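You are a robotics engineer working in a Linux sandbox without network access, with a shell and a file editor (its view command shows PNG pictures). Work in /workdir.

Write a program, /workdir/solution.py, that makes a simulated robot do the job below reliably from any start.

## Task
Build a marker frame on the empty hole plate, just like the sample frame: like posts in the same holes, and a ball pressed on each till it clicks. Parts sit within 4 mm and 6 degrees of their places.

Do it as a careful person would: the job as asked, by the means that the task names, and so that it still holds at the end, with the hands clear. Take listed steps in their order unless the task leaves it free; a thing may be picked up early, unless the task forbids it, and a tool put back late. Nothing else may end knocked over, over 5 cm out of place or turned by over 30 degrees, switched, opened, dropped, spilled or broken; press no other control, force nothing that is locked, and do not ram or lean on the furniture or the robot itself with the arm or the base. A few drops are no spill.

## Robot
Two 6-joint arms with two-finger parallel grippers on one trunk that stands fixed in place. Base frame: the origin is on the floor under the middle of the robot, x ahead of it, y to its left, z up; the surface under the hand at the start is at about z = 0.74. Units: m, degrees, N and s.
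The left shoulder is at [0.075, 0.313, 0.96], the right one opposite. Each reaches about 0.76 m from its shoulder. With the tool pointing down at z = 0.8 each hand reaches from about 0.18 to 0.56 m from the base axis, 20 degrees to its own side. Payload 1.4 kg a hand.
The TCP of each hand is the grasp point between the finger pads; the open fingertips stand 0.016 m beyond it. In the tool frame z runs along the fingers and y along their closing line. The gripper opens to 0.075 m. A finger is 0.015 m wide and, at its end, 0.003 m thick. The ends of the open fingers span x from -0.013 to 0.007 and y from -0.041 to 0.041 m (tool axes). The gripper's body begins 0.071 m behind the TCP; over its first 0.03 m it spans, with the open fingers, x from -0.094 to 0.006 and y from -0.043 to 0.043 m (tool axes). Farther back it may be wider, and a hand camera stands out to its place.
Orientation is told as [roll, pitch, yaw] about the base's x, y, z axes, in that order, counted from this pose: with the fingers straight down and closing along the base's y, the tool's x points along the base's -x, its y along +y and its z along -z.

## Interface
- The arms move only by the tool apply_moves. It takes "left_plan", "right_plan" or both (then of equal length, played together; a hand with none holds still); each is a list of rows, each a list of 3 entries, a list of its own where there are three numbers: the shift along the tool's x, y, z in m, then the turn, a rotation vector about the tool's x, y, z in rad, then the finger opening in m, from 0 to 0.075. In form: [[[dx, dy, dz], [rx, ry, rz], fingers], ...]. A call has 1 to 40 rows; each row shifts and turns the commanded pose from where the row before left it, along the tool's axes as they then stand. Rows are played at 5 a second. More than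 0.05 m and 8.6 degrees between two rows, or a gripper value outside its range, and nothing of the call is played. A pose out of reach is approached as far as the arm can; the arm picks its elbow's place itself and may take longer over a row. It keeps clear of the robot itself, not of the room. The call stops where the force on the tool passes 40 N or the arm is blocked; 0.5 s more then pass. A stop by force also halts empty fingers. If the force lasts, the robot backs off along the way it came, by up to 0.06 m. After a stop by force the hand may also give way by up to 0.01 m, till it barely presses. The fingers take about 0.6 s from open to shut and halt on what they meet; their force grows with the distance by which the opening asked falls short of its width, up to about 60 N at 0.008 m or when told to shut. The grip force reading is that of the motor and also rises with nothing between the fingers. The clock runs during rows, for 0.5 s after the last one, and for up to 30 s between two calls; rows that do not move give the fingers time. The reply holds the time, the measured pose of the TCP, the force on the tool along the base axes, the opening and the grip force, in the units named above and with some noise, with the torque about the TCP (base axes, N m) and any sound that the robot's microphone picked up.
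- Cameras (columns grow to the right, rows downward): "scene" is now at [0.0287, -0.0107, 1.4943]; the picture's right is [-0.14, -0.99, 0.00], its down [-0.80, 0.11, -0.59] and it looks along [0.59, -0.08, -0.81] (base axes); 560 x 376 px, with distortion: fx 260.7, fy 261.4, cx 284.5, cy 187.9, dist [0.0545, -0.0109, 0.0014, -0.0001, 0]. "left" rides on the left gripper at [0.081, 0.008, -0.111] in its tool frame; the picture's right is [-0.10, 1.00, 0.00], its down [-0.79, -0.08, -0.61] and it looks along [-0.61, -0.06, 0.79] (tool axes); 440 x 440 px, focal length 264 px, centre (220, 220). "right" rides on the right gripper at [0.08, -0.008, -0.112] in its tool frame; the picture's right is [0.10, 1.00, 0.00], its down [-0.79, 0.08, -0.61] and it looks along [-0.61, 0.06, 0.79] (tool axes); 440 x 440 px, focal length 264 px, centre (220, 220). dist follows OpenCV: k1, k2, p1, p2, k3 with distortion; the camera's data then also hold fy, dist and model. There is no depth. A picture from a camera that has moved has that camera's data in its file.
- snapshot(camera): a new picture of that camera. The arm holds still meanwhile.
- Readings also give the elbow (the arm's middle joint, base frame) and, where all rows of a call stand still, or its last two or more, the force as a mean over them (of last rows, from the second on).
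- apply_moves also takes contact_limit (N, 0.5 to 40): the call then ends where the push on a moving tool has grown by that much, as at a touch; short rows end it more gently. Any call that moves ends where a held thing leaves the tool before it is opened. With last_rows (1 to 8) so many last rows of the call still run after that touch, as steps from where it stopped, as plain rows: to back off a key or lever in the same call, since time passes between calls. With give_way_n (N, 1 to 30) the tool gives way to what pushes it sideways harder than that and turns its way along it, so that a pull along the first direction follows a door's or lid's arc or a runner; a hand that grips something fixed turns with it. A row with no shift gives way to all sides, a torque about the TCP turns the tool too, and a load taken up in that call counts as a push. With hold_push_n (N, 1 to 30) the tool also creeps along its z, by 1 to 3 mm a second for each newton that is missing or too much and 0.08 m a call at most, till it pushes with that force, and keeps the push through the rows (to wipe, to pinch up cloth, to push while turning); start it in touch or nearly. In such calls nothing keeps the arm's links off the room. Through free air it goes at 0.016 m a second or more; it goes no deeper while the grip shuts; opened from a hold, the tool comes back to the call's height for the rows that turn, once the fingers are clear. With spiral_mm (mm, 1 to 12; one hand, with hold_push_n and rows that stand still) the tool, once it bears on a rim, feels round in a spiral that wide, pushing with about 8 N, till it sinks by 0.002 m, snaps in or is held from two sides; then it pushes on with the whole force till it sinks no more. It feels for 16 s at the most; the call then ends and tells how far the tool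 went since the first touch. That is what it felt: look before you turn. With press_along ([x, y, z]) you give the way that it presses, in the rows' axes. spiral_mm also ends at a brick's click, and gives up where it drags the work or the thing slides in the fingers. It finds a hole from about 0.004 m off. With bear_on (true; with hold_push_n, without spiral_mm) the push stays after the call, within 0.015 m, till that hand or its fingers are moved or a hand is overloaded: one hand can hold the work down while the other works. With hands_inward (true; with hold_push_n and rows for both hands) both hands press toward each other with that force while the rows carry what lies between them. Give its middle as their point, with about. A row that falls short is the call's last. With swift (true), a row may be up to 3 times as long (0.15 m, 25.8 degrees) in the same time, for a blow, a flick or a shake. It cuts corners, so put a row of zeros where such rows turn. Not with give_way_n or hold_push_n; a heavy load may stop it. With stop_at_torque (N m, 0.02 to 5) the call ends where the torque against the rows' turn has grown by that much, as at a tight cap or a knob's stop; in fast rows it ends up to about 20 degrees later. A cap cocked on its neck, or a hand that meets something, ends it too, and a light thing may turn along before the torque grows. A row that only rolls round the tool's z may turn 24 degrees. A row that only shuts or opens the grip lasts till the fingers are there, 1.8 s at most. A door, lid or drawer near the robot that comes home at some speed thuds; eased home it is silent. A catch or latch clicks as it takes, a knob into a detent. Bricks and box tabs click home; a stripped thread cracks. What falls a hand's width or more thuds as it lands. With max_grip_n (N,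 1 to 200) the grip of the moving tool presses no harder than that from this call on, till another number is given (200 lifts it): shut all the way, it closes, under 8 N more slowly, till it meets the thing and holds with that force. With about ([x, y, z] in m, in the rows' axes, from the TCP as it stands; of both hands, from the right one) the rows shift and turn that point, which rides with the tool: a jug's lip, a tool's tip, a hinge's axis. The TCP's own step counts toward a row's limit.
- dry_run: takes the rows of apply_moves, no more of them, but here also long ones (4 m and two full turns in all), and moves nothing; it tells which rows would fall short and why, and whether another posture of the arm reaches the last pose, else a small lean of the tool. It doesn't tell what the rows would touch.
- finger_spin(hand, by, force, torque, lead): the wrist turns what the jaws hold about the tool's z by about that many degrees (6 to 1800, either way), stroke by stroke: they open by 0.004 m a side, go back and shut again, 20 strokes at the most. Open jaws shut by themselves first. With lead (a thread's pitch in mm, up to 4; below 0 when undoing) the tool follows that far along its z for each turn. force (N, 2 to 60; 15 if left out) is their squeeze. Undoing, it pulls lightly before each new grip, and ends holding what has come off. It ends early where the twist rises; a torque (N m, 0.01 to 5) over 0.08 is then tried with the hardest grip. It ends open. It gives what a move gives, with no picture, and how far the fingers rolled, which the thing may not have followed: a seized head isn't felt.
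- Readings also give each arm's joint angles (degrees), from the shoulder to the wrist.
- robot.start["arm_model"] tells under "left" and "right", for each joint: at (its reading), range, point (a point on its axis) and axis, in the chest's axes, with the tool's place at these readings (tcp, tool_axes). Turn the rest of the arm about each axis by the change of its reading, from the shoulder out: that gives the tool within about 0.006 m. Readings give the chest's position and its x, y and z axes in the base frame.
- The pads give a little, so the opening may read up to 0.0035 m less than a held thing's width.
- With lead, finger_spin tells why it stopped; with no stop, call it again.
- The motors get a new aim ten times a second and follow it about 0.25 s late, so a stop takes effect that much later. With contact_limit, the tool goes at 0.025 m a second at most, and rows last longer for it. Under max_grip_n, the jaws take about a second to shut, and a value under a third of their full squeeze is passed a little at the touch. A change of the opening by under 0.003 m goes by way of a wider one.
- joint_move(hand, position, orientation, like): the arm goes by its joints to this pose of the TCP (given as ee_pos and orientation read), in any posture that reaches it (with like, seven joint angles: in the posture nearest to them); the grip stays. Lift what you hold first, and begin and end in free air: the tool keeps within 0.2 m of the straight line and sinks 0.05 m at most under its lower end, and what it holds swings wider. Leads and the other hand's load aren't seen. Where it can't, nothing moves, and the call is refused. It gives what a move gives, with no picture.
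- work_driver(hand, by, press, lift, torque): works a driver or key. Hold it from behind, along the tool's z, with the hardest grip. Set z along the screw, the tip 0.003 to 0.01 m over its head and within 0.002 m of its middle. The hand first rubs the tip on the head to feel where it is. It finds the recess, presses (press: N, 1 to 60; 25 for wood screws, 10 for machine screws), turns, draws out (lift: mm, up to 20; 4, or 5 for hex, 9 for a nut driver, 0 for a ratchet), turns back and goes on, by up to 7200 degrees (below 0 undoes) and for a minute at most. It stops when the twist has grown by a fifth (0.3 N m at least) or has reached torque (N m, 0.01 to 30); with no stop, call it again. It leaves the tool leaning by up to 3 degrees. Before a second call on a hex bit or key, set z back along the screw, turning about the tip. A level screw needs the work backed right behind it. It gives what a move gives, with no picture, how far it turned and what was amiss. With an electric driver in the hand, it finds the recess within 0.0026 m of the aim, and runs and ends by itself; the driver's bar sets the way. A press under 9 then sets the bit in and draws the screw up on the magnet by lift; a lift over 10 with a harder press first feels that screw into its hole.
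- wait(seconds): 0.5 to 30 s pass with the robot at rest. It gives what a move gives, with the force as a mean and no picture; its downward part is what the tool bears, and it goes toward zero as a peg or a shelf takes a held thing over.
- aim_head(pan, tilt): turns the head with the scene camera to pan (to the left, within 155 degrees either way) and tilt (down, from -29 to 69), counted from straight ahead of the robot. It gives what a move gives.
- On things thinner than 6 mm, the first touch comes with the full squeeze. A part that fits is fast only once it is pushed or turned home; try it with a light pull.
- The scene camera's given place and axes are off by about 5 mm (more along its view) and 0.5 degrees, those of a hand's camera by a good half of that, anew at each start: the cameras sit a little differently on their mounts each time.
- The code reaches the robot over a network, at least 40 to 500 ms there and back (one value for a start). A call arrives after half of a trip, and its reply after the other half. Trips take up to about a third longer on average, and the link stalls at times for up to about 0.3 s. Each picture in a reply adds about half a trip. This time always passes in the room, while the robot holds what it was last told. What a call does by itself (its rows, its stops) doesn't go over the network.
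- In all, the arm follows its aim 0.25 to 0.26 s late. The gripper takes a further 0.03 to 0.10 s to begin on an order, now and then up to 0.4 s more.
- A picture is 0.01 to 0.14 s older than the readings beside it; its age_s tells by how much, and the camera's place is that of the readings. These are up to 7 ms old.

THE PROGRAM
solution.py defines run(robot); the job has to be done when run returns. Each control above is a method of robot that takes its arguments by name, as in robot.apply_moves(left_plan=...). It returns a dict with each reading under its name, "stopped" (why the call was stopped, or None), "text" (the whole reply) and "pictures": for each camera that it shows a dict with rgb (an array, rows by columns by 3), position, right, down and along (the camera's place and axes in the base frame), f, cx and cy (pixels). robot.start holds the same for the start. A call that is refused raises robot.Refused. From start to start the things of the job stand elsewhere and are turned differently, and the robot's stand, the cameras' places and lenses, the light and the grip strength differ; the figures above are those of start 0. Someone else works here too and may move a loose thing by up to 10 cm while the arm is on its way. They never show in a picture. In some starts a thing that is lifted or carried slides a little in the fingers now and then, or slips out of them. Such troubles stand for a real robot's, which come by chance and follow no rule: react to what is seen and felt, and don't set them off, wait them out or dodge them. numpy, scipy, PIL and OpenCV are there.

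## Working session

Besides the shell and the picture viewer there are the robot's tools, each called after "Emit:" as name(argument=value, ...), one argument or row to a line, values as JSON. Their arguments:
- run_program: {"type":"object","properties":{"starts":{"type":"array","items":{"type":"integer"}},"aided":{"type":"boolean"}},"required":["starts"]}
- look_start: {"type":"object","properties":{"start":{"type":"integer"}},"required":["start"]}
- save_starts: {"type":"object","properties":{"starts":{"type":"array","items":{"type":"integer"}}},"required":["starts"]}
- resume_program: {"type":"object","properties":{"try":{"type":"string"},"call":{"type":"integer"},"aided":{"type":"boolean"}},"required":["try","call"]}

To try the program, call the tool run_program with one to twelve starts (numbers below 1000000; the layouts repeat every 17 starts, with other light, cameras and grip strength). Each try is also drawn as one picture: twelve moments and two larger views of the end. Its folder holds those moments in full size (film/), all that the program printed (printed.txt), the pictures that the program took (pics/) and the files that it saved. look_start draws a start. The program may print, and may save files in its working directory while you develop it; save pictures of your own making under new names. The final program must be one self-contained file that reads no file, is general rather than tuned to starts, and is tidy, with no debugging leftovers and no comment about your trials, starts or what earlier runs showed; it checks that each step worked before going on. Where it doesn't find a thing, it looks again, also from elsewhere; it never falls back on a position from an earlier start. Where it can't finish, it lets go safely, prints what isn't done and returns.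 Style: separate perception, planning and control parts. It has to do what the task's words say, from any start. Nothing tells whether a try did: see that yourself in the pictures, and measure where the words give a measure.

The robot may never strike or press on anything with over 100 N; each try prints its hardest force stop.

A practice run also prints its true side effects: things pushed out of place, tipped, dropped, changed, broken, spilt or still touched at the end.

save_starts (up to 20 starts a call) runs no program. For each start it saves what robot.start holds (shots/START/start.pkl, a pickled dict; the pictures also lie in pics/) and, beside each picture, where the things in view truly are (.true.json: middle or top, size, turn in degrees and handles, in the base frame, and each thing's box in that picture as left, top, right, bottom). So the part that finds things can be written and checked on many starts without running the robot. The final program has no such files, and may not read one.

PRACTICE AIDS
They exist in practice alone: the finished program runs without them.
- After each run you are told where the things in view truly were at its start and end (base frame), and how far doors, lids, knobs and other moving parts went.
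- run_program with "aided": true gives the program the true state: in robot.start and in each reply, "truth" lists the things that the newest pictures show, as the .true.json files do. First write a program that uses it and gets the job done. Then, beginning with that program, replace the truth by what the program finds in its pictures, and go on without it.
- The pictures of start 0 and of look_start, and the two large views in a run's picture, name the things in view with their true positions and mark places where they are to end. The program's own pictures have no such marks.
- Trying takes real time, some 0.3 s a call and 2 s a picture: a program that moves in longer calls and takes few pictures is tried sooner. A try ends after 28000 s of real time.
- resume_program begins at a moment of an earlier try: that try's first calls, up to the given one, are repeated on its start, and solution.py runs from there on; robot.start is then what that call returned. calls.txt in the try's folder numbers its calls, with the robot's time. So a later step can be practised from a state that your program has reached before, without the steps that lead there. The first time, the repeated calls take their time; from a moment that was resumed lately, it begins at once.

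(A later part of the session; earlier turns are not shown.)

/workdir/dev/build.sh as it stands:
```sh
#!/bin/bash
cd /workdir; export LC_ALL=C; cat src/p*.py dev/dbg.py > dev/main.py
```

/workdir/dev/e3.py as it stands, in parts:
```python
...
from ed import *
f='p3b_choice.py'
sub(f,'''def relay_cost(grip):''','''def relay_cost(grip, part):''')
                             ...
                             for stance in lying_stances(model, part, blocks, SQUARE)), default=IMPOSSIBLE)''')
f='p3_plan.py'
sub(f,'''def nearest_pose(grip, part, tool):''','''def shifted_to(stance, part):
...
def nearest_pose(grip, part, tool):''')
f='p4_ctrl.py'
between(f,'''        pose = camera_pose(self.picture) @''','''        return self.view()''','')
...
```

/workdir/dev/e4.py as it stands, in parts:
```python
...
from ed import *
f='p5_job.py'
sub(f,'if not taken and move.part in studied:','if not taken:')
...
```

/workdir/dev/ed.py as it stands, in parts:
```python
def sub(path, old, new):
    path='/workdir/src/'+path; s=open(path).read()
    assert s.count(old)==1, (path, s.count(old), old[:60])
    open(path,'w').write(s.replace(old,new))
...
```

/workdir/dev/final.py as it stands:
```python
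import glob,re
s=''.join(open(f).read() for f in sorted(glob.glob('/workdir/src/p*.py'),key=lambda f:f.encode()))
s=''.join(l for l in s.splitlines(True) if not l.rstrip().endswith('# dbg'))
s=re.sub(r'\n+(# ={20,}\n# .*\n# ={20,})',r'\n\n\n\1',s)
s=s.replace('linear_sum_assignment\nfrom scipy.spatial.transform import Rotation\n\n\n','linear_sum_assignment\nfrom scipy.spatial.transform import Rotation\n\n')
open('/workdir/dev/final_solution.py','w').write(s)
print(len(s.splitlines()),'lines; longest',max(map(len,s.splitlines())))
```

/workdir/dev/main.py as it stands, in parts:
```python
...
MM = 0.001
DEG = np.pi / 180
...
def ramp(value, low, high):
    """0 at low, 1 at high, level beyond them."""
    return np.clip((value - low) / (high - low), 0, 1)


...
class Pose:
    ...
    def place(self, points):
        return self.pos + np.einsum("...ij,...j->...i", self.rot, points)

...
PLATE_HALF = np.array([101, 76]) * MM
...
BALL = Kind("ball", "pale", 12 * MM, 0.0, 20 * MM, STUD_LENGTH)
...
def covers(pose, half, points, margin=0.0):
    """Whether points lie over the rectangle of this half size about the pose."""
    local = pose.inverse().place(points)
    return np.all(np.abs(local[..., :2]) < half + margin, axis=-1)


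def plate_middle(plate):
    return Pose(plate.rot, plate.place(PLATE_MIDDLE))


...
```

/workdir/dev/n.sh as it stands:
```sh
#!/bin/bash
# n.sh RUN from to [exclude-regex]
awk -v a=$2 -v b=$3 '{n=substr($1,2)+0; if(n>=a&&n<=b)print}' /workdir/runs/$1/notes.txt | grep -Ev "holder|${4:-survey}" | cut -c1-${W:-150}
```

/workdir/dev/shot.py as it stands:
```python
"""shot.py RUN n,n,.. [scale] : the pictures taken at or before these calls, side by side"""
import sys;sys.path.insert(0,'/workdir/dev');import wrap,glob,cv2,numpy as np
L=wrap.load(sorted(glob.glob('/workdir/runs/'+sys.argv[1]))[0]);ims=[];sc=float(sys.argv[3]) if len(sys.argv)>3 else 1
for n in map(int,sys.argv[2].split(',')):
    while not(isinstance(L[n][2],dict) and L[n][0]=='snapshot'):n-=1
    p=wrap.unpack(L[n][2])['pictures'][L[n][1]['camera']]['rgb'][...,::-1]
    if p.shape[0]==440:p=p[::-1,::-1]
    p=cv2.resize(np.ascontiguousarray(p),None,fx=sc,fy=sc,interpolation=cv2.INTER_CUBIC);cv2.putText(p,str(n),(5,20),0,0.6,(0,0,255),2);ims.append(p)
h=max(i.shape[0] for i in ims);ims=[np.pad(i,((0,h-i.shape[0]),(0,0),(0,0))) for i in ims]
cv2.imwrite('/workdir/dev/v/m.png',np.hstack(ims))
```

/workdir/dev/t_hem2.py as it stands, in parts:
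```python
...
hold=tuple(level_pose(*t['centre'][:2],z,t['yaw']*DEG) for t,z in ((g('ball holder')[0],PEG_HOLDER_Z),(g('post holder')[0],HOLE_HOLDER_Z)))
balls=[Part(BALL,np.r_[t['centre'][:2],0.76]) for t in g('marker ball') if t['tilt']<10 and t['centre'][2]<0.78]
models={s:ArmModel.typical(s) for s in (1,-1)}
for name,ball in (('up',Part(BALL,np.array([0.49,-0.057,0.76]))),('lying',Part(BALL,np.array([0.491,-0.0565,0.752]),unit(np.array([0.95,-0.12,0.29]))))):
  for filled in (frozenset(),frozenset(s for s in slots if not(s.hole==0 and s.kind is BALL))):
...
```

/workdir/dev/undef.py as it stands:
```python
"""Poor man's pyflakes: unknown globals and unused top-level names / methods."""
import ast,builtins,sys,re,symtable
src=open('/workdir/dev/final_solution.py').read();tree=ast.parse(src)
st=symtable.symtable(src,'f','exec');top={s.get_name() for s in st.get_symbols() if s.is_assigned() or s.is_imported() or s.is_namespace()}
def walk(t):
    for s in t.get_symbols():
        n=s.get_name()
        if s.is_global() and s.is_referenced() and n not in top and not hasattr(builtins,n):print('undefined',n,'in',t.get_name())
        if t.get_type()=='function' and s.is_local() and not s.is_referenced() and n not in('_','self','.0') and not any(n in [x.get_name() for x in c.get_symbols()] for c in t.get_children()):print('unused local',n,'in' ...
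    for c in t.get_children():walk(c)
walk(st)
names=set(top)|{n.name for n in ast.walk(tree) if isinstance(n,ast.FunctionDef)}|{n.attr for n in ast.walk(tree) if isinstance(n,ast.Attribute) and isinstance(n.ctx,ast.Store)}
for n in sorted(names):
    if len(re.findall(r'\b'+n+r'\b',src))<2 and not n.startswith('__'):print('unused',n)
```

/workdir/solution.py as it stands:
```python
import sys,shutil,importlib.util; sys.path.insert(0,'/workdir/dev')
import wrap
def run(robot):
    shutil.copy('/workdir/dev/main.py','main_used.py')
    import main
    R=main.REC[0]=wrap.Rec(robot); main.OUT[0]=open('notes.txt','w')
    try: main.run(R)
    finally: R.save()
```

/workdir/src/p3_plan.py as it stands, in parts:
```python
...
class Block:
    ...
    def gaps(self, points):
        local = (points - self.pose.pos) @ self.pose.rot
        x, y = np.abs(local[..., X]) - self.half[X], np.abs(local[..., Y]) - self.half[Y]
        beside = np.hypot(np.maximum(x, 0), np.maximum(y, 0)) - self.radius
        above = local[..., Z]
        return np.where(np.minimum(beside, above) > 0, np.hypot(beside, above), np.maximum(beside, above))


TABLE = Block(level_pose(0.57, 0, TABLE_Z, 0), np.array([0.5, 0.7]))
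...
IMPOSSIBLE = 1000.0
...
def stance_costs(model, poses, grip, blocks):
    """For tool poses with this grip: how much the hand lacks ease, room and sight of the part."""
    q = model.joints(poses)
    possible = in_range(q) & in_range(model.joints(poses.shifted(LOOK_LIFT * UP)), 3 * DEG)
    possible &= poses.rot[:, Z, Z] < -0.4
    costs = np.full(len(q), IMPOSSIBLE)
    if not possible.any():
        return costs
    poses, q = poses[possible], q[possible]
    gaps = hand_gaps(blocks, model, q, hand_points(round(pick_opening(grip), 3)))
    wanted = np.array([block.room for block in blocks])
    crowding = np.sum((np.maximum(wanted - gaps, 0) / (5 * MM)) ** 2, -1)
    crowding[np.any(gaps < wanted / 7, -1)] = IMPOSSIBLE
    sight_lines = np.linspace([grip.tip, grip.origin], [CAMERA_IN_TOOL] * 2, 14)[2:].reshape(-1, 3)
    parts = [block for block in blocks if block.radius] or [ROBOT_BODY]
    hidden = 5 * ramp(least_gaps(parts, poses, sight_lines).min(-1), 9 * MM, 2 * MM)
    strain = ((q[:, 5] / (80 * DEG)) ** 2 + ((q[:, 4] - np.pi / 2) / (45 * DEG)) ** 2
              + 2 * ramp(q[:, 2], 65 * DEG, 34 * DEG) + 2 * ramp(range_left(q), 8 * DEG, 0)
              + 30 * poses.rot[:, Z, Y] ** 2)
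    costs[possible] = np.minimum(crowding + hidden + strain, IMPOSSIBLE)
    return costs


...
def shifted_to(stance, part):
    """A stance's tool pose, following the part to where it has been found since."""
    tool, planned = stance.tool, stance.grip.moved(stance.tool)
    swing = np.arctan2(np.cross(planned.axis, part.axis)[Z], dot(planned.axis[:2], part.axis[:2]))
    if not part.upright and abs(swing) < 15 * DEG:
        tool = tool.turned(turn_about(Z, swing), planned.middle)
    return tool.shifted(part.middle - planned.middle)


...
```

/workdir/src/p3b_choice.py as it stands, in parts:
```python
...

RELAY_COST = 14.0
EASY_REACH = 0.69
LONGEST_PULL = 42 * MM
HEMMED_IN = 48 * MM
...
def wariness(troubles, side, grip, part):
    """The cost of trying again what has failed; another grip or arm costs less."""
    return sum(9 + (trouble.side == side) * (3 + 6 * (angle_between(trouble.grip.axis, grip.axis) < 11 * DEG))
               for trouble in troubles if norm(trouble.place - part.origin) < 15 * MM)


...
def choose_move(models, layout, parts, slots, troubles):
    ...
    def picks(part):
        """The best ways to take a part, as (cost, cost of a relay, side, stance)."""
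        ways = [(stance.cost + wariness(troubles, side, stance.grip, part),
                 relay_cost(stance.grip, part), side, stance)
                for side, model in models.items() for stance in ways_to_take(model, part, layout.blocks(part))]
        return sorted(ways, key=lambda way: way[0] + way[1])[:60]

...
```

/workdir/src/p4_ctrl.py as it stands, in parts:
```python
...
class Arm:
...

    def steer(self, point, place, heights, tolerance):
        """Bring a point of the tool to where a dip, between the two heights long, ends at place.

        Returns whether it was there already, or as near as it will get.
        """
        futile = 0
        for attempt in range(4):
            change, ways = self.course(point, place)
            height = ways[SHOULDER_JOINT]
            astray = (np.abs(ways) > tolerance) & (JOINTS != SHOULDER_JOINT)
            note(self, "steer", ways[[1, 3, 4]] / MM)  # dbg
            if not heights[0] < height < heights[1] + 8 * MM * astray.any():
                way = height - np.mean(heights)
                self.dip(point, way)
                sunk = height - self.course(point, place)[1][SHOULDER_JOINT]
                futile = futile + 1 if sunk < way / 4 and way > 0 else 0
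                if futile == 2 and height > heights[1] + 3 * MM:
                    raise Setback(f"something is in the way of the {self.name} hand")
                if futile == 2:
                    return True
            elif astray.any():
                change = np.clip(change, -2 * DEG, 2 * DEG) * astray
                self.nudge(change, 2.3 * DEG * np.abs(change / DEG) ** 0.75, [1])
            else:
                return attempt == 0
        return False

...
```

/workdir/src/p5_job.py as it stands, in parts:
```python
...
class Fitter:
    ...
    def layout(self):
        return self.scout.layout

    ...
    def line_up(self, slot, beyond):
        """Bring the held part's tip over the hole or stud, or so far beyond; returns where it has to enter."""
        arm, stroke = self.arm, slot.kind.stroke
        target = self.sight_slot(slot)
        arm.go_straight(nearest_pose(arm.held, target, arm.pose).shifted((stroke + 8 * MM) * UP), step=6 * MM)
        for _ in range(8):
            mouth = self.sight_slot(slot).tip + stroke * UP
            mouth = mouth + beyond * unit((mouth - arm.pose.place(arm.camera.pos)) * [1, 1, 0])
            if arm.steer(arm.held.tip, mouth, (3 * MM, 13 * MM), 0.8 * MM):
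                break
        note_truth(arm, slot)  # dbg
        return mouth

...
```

```bash
cd /workdir; python3 dev/shot.py 042_start1024 382,389,589,622 0.9; W=200 dev/n.sh 042_start1024 389 416 | cut -c1-200;  W=200 dev/n.sh 042_start1024 555 579 | cut -c1-200
```

```text
[389]r plate 6 [0.71 1.65 0.04] [-0.03  0.01  0.14] 
[389] chi 8.19 
[389] refit 0.76 
[389]r held [0.01 0.06 0.  ] size cue z -0.45 view 81.34 
[389] post 0.16 [ 2.42 -0.91 -0.04] 
[389] !! the short post at A1 does not show
[394]r SET DOWN b@[380.   0. 760.] 1.53 
[396] refit 0.80 
[396]r held [-0.04  0.01 -0.02] size cue z -0.59 view 79.48 
[397]r down [ 3.29  3.93 -0.63]  F=[1. 0. 1.] w=22.4 
[405]l plate 12 [0.06 0.23 0.24] [-0.06  0.07  0.08] 
[405] chi 1.18 
[407]l plate 12 [-0.01  0.46  0.81] [-0.02  0.   -0.06] 
[407] chi 2.04 
[411]r plate 12 [-1.31  0.41 -0.48] [-0.02  0.11  0.04] 
[411] chi 5.03 
[413]r plate 10 [1.53 0.05 0.36] [0.   0.03 0.02] 
[413] chi 4.29 
[415] inspect short post at A1 [0.14 0.06 0.   0.  ] 
[415] inspect ball at A1 [0.   0.07 0.  ] 
[415] inspect short post at D1 [0.99 0.99 1.   0.  ] 
[415] inspect ball at D1 [0.01 0.04 0.   0.  ] 
[415] inspect medium post at B2 [0.99 0.97 1.   1.  ] 
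[415] inspect ball at B2 [0.99 0.96 1.   1.  ] 
[415] inspect long post at A3 [1. 1. 1. 1.] 
[415] inspect ball at A3 [0.   0.01 0.06 0.  ] 
[415] inspect long post at C3 [1. 1. 1. 1.] 
[415] inspect ball at C3 [0.17 0.09 0.  ] 
[415] inspect medium post at D3 [1.   1.   1.   0.36] 
[415] inspect ball at D3 [0.26 0.12 0.   0.  ] 
[416] MOVE -1 s@[ 309.4 -411.   746.5]ax[0.81 0.59 0.  ] short post at A1 54.00 22.09 True None 
[555]l CREEP [-0.13  0.08 -0.52  0.4   1.39 -0.01] 
[555]l steer [10.04  3.71 -0.95] 
[558]l plate 5 [-0.38 -0.52 -0.1 ] [ 0.07  0.02 -0.01] 
[558] chi 1.36 
[558] WIDE REFIT 0.48 [-3.15 -0.93 -5.41] 9.23 
[558] refit 0.48 
[558]l held [ 6.89 -1.02  1.54] size cue z 1.19 view 66.91 
[558]l steer [ 6.28 -1.52  5.3 ] 
[559]l steer [5.84 0.1  0.7 ] 
[560]l plate 5 [-0.12 -1.35  0.31] [ 0.02 -0.02 -0.09] 
[560] chi 5.30 
[560] WIDE REFIT 0.42 [-5.13 -2.78  2.27] 0.16 
[560] refit 0.42 
[560]l held [ 0.   -2.8  -0.39] size cue z 2.11 view 67.77 
[560]l steer [5.27 1.03 2.35] 
[561]l CREEP [-0.04  0.09  1.45  0.07  0.5   0.01] 
[561]l steer [-2.56 -5.42 -0.03] 
[563]l CREEP [-0.08 -0.39 -1.71  0.46 -0.04 -0.02] 
[563]l steer [ 9.81 -0.2  -0.73] 
[564]l plate 4 [ 0.27 -0.04  0.13] [0.03 0.04 0.03] 
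[564] chi 0.39 
[564] WIDE REFIT 0.48 [-9.91 -3.2   0.33] 6.04 
[564] refit 0.48 
[564]l held [ 4.4  -3.53  0.36] size cue z 4.23 view 66.41 
[564]l steer [6.84 0.17 4.89] 
[566]l steer [ 7.5  -0.14  0.45] 
[566]       truth [('hole p', [0.622, 0.067, 0.75], 0), ('short ', [0.672, 0.008, 0.811], 4)] thought [0.6679, -0.0045, 0.7951] 
[567]l dipped [ -2.6    3.6  -18.71]  F=[ 2. -2. -0.] w=11.4 
[568]l plate 5 [0.39 0.98 0.28] [0.   0.05 0.13] 
[568] WIDE REFIT 0.00 [0. 0. 0.] 0.00 
[568] refit 0.00 
[568]l gap [-2.88  2.51 -3.89]  F=[ 2. -2. -0.] w=11.4 
[570]l pushed 4 [-4.83  4.63 -8.7 ]  F=[ 0. -2. 10.] w=11.4 
[572]l plate 3 [-0.41  1.68 -1.22] [0.02 0.01 0.22] 
[572] WIDE REFIT 0.00 [0. 0. 0.] 0.00 
[572] refit 0.00 
[572]l gap [-3.04  3.12 -2.59]  F=[-4.  2.  0.] w=11.4 
[572]       truth [('hole p', [0.622, 0.067, 0.75], 0), ('short ', [0.667, 0.01, 0.787], 5)] thought [0.6633, 0.0011, 0.769] 
[579] MOVE -1 b@[ 686.  -174.5  760. ] ball at A1 53.00 21.02 True None 
```

View /workdir/dev/v/m.png

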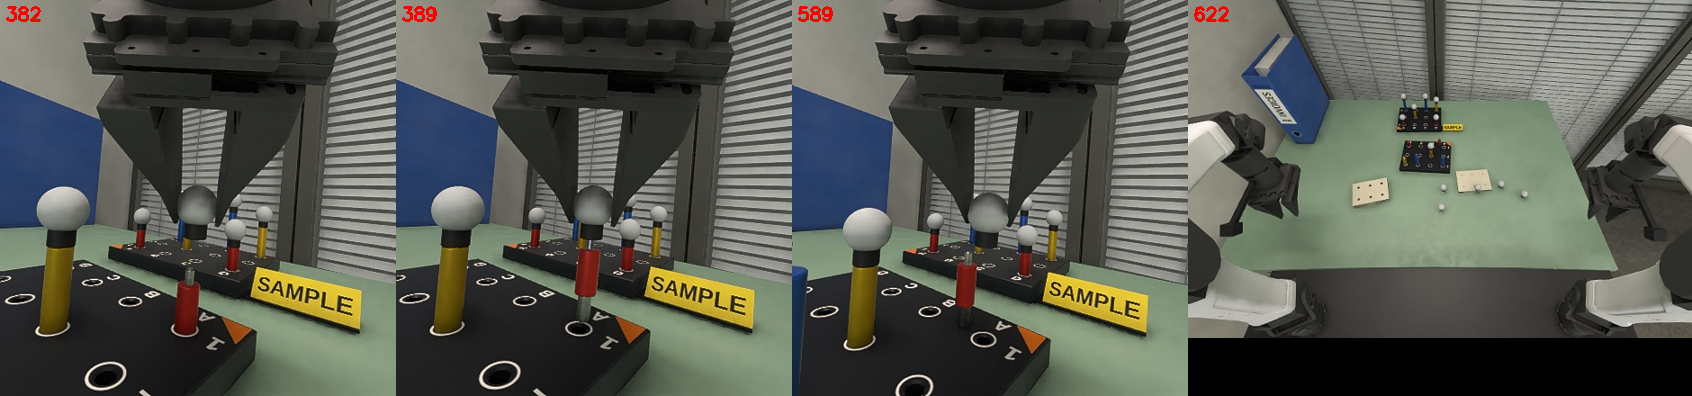

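```bash
cd /workdir; W=170 dev/n.sh 042_start1010 59 84; W=170 dev/n.sh 042_start1027 54 84 | grep -E "MOVE|study|at |steer|grip"; python3 dev/shot.py 042_start1044 56,61,63,88 0.9; cp dev/v/m.png /tmp/a.png; python3 dev/shot.py 042_start1010 56,61,63,76 0.9; python3 -c "
import cv2,numpy as np
cv2.imwrite('/workdir/dev/v/m.png',np.vstack([cv2.imread('/tmp/a.png'),cv2.imread('/workdir/dev/v/m.png')]))"
```

```text
[59] MOVE -1 b@[496.4 -59.4 752. ]ax[ 0.92 -0.24  0.29] ball at D3 -21.07 53.57 False None 
[61] settle 753.72 -2.98 -1.72 margin -118.00 
[61] study 0.88 0.88 b@[496.4 -60.  752. ]ax[ 0.89 -0.35  0.29] 
[63]r at 0.85 b@[495.9 -59.6 752. ]ax[ 0.84 -0.46  0.29] [-0.01 -0.16  0.12] 
[63]r steer [ 5.3  -3.86 -1.7 ] 
[64]r steer [ 5.71 -3.83 -1.33] 
[65]r steer [ 5.77 -3.87 -1.8 ] 
[66]r steer [ 5.89 -3.8  -1.97] 
[68]r at 0.85 b@[496.1 -59.1 752.1]ax[ 0.84 -0.46  0.29] [-0.03 -0.5   0.37] 
[68]r steer [ 5.58 -3.92 -1.87] 
[69]r steer [ 5.49 -3.68 -2.07] 
[70]r steer [ 5.38 -3.68 -1.95] 
[71]r steer [ 5.46 -3.67 -1.86] 
[73]r at 0.88 b@[496.2 -59.6 752.1]ax[ 0.84 -0.47  0.29] [-0.01 -0.24  0.18] 
[73]r steer [ 5.69 -3.74 -1.84] 
[74]r steer [ 5.6  -3.8  -1.77] 
[75]r steer [ 5.62 -3.77 -1.93] 
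[76]r steer [ 5.61 -3.73 -1.85] 
[78]r at 0.88 b@[496.2 -59.8 752. ]ax[ 0.83 -0.48  0.29] [-0.01 -0.12  0.09] 
[78]r steer [ 5.77 -3.58 -1.92] 
[79]r steer [ 5.9  -3.61 -2.04] 
[80]r steer [ 6.06 -3.64 -2.41] 
[81]r steer [ 6.12 -3.61 -2.78] 
[82] settle 754.43 -2.05 -2.43 margin -161.84 
[82]r gripping [ 0.84 -3.67 13.93] [ 0.09 -0.93 -0.35] 
[83]r gripped  F=[1. 0. 1.] w=31.0 
[84]r SET DOWN b@[ 340. -280.  752.]ax[ 0.82 -0.44  0.36] 15.90 
[54] MOVE -1 b@[492. -60. 760.] ball at D3 15.00 2.10 False None 
[56] study 0.98 0.78 b@[494.7 -59.9 752. ]ax[ 0.91 -0.3   0.29] 
[59] MOVE -1 b@[494.7 -59.9 752. ]ax[ 0.91 -0.3   0.29] ball at D3 -27.04 53.86 False None 
[61] study 1.00 0.80 b@[494.8 -59.7 752. ]ax[ 0.91 -0.3   0.29] 
[63]r at 0.97 b@[494.6 -60.5 752. ]ax[ 0.85 -0.43  0.29] [-0.    0.38 -0.36] 
[63]r steer [ 6.42 -5.5  -0.07] 
[64]r steer [ 7.01 -5.55 -0.76] 
[65]r steer [ 7.11 -5.38 -0.56] 
[66]r steer [ 7.18 -5.3  -0.62] 
[68]r at 1.00 b@[494.7 -60.  752. ]ax[ 0.85 -0.43  0.29] [-0.    0.11 -0.11] 
[68]r steer [ 6.92 -5.38 -0.68] 
[69]r steer [ 6.97 -5.1  -1.57] 
[70]r steer [ 6.79 -4.99 -0.75] 
[71]r steer [ 6.81 -4.64 -1.21] 
[73]r at 0.90 b@[495.  -59.8 752.1]ax[ 0.86 -0.43  0.29] [-0.    0.04 -0.04] 
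[73]r steer [ 6.94 -4.99 -0.92] 
[74]r steer [ 6.83 -4.84 -1.06] 
[75]r steer [ 6.73 -4.73 -1.11] 
[76]r steer [ 6.65 -4.93 -1.44] 
[78]r at 0.93 b@[494.7 -60.5 752. ]ax[ 0.87 -0.4   0.29] [-0.    0.36 -0.34] 
[78]r steer [ 6.9  -4.57 -1.02] 
[79]r steer [ 7.29 -4.04 -0.72] 
[80]r steer [ 7.25 -4.25 -0.86] 
[81]r steer [ 7.33 -4.04 -1.28] 
[82]r gripping [ 0.93 -3.71 15.52] [ 0.17 -0.92 -0.35] 
[83]r gripped  F=[ 1.  0. -1.] w=31.0 
```

View /workdir/dev/v/m.png

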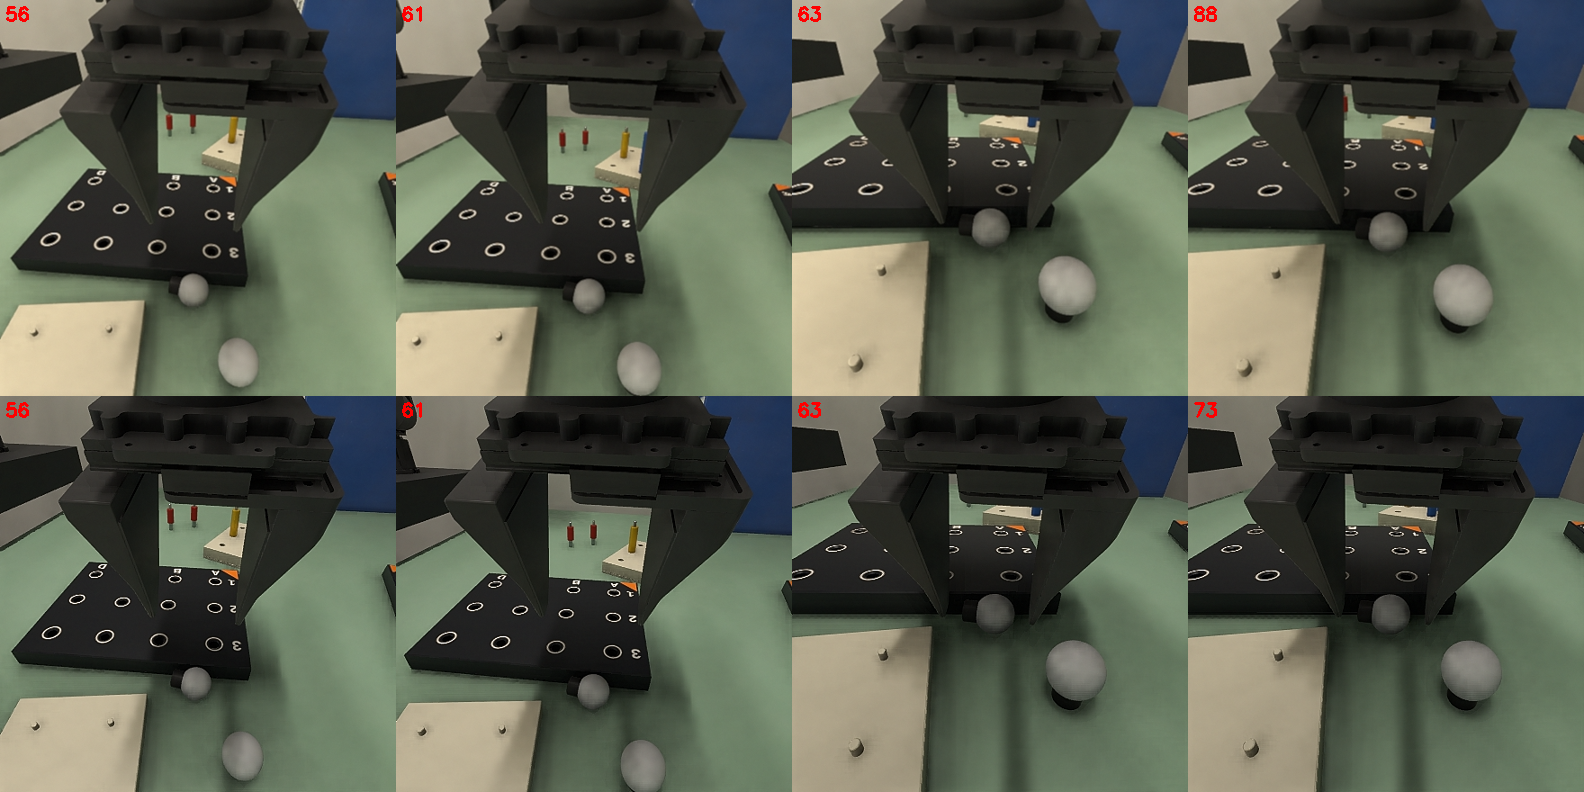

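```bash
cd /workdir; cp -r src dev/src_v8; cat > /tmp/fix.py <<'EOF'
import sys; sys.path.insert(0,'/workdir/dev')
from ed import *
sub('p3_plan.py','''    if not part.upright and abs(swing) < 15 * DEG:''','''    if not part.upright and abs(swing) < 15 * DEG and abs(stance.grip.axis[Y]) < 0.2:''')
sub('p3_plan.py','''    """A stance's tool pose, following the part to where it has been found since."""''','''    """A stance's tool pose, following the part to where it has been found since; a square grip stays square."""''')
sub('p3_plan.py','''    crowding[np.any(gaps < wanted / 7, -1)] = IMPOSSIBLE
''','''    crowding += 16 * ramp(gaps[:, [block is not TABLE for block in blocks]].min(-1), 6 * MM, 1 * MM)
    crowding[np.any(gaps < wanted / 7, -1)] = IMPOSSIBLE
''')
sub('p3b_choice.py','''        ways = [(stance.cost + wariness(troubles, side, stance.grip, part),
''','''        doubt = RING_DOUBT * (part.kind is BALL and covers(plate_middle(layout.plate), PLATE_HALF, part.origin))
        ways = [(stance.cost + doubt + wariness(troubles, side, stance.grip, part),
''')
sub('p3b_choice.py','RELAY_COST = 14.0\n','RELAY_COST = 14.0\nRING_DOUBT = 45.0    # what looks like a ball on the plate is mostly a white ring\n')
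sub('p4_ctrl.py','''    def steer(self, point, place, heights, tolerance):
        """Bring a point of the tool to where a dip, between the two heights long, ends at place.

        Returns whether it was there already, or as near as it will get.
''','''    def steer(self, point, place, heights, tolerance, may_land=False):
        """Bring a point of the tool to where a dip, between the two heights long, ends at place.

        Returns whether it was there already, or as near as it will get, or has landed where it may.
''')
sub('p4_ctrl.py','''            if not heights[0] < height < heights[1] + 8''','''            if may_land and height < 0:
                return True
            if not heights[0] < height < heights[1] + 8''')
sub('p5_job.py','(3 * MM, 13 * MM), 0.8 * MM):','(3 * MM, 13 * MM), 0.8 * MM, may_land=slot.kind is BALL):')
EOF
python3 /tmp/fix.py && bash dev/build.sh; cd dev; sed -i "s/unit(np.array(\[0.95,-0.12,0.29\]))/unit(np.array([0.92,-0.28,0.29]))/; s/if t\['tilt'\]<10 and t\['centre'\]\[2\]<0.78\]/if t['tilt']<10 and t['centre'][2]<0.78]/" t_hem2.py; python3 t_hem2.py; grep -c "" /dev/null; grep -h "steer" ../runs/04[02]_*/notes.txt | wc -l
```

```text
['hole plate', 'short post', 'short post', 'medium post', 'medium post', 'long post', 'long post', 'marker ball', 'marker ball', 'marker ball', 'marker ball', 'marker ball', 'marker ball', 'post holder', 'ball holder']
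up 0
    18.5 4.4 -1 tool z [ 0.    0.26 -0.97] y [-1.  0.  0.] grip axis [-0.26  0.   -0.97] cam [ 0.   -0.11  0.09]
    19.0 5.0 -1 tool z [ 0.    0.17 -0.98] y [-1.  0.  0.] grip axis [-0.17  0.   -0.98] cam [ 0.  -0.1  0.1]
    19.4 5.2 -1 tool z [ 0.    0.34 -0.94] y [-1.  0.  0.] grip axis [-0.34  0.   -0.94] cam [ 0.   -0.12  0.08]
    20.2 5.9 -1 tool z [ 0.    0.42 -0.91] y [-1.  0.  0.] grip axis [-0.42  0.   -0.91] cam [ 0.   -0.12  0.07]
    20.7 6.3 -1 tool z [ 0.    0.5  -0.87] y [-1.  0.  0.] grip axis [-0.5   0.   -0.87] cam [ 0.   -0.13  0.06]
(np.float64(4.464503489573848), -1, 'ball at D3') 0.967719554901123
up 11
    23.3 8.3 -1 tool z [ 0.    0.71 -0.71] y [-1.  0.  0.] grip axis [-0.71  0.   -0.71] cam [ 0.   -0.14  0.02]
    24.1 8.9 -1 tool z [ 0.    0.74 -0.67] y [-1.  0.  0.] grip axis [-0.74  0.   -0.67] cam [ 0.   -0.14  0.02]
    25.5 10.6 -1 tool z [ 0.    0.67 -0.74] y [-1.  0.  0.] grip axis [-0.67  0.   -0.74] cam [ 0.   -0.14  0.03]
    27.5 12.8 -1 tool z [ 0.    0.63 -0.78] y [-1.  0.  0.] grip axis [-0.63  0.   -0.78] cam [ 0.   -0.14  0.04]
    30.8 15.6 -1 tool z [-0.08  0.77 -0.63] y [-0.99 -0.1   0.  ] grip axis [-0.78  0.   -0.63] cam [ 0.01 -0.14  0.01]
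None 0.0001468658447265625
lying 0
    49.2 21.2 -1 tool z [ 0.01  0.63 -0.78] y [-1.    0.02  0.  ] grip axis [ 0.02 -0.92 -0.39] cam [-0.01 -0.14  0.04]
    49.3 21.3 -1 tool z [ 0.01  0.59 -0.81] y [-1.    0.02  0.  ] grip axis [ 0.04 -0.92 -0.39] cam [-0.01 -0.13  0.05]
    49.5 21.5 -1 tool z [ 0.01  0.54 -0.84] y [-1.    0.02  0.  ] grip axis [ 0.06 -0.92 -0.39] cam [-0.01 -0.13  0.06]
    49.8 21.8 -1 tool z [ 0.01  0.67 -0.74] y [-1.    0.02  0.  ] grip axis [ 0.   -0.92 -0.39] cam [-0.01 -0.14  0.04]
    49.9 21.9 -1 tool z [ 0.01  0.5  -0.87] y [-1.    0.02  0.  ] grip axis [ 0.08 -0.92 -0.38] cam [-0.01 -0.13  0.06]
(np.float64(49.201254605447595), -1, 'ball at D3') 0.9316928386688232
lying 11
    52.2 24.2 -1 tool z [ 0.01  0.71 -0.71] y [-1.    0.02  0.  ] grip axis [-0.02 -0.92 -0.39] cam [-0.01 -0.14  0.03]
    53.1 25.1 -1 tool z [ 0.01  0.67 -0.74] y [-1.    0.02  0.  ] grip axis [ 0.   -0.92 -0.39] cam [-0.01 -0.14  0.04]
    57.3 29.3 -1 tool z [ 0.06  0.7  -0.71] y [-1.    0.09  0.  ] grip axis [-0.06 -0.94 -0.34] cam [-0.02 -0.14  0.03]
    57.8 29.8 -1 tool z [ 0.01  0.74 -0.67] y [-1.    0.02  0.  ] grip axis [-0.04 -0.92 -0.39] cam [-0.01 -0.14  0.02]
    59.4 31.4 -1 tool z [ 0.06  0.67 -0.74] y [-1.    0.09  0.  ] grip axis [-0.05 -0.94 -0.35] cam [-0.02 -0.14  0.04]
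None 0.0001361370086669922
0
1869
```

```bash
cd /workdir && bash dev/build.sh && python3 dev/final.py && cp dev/final_solution.py solution.py && wc -l solution.py && grep -nE "note\(|dbg|truth|open\(" solution.py; python3 dev/undef.py | grep -v "unused local"; python3 -c "import solution"
```

```text
2698 lines; longest 118
2698 solution.py
```

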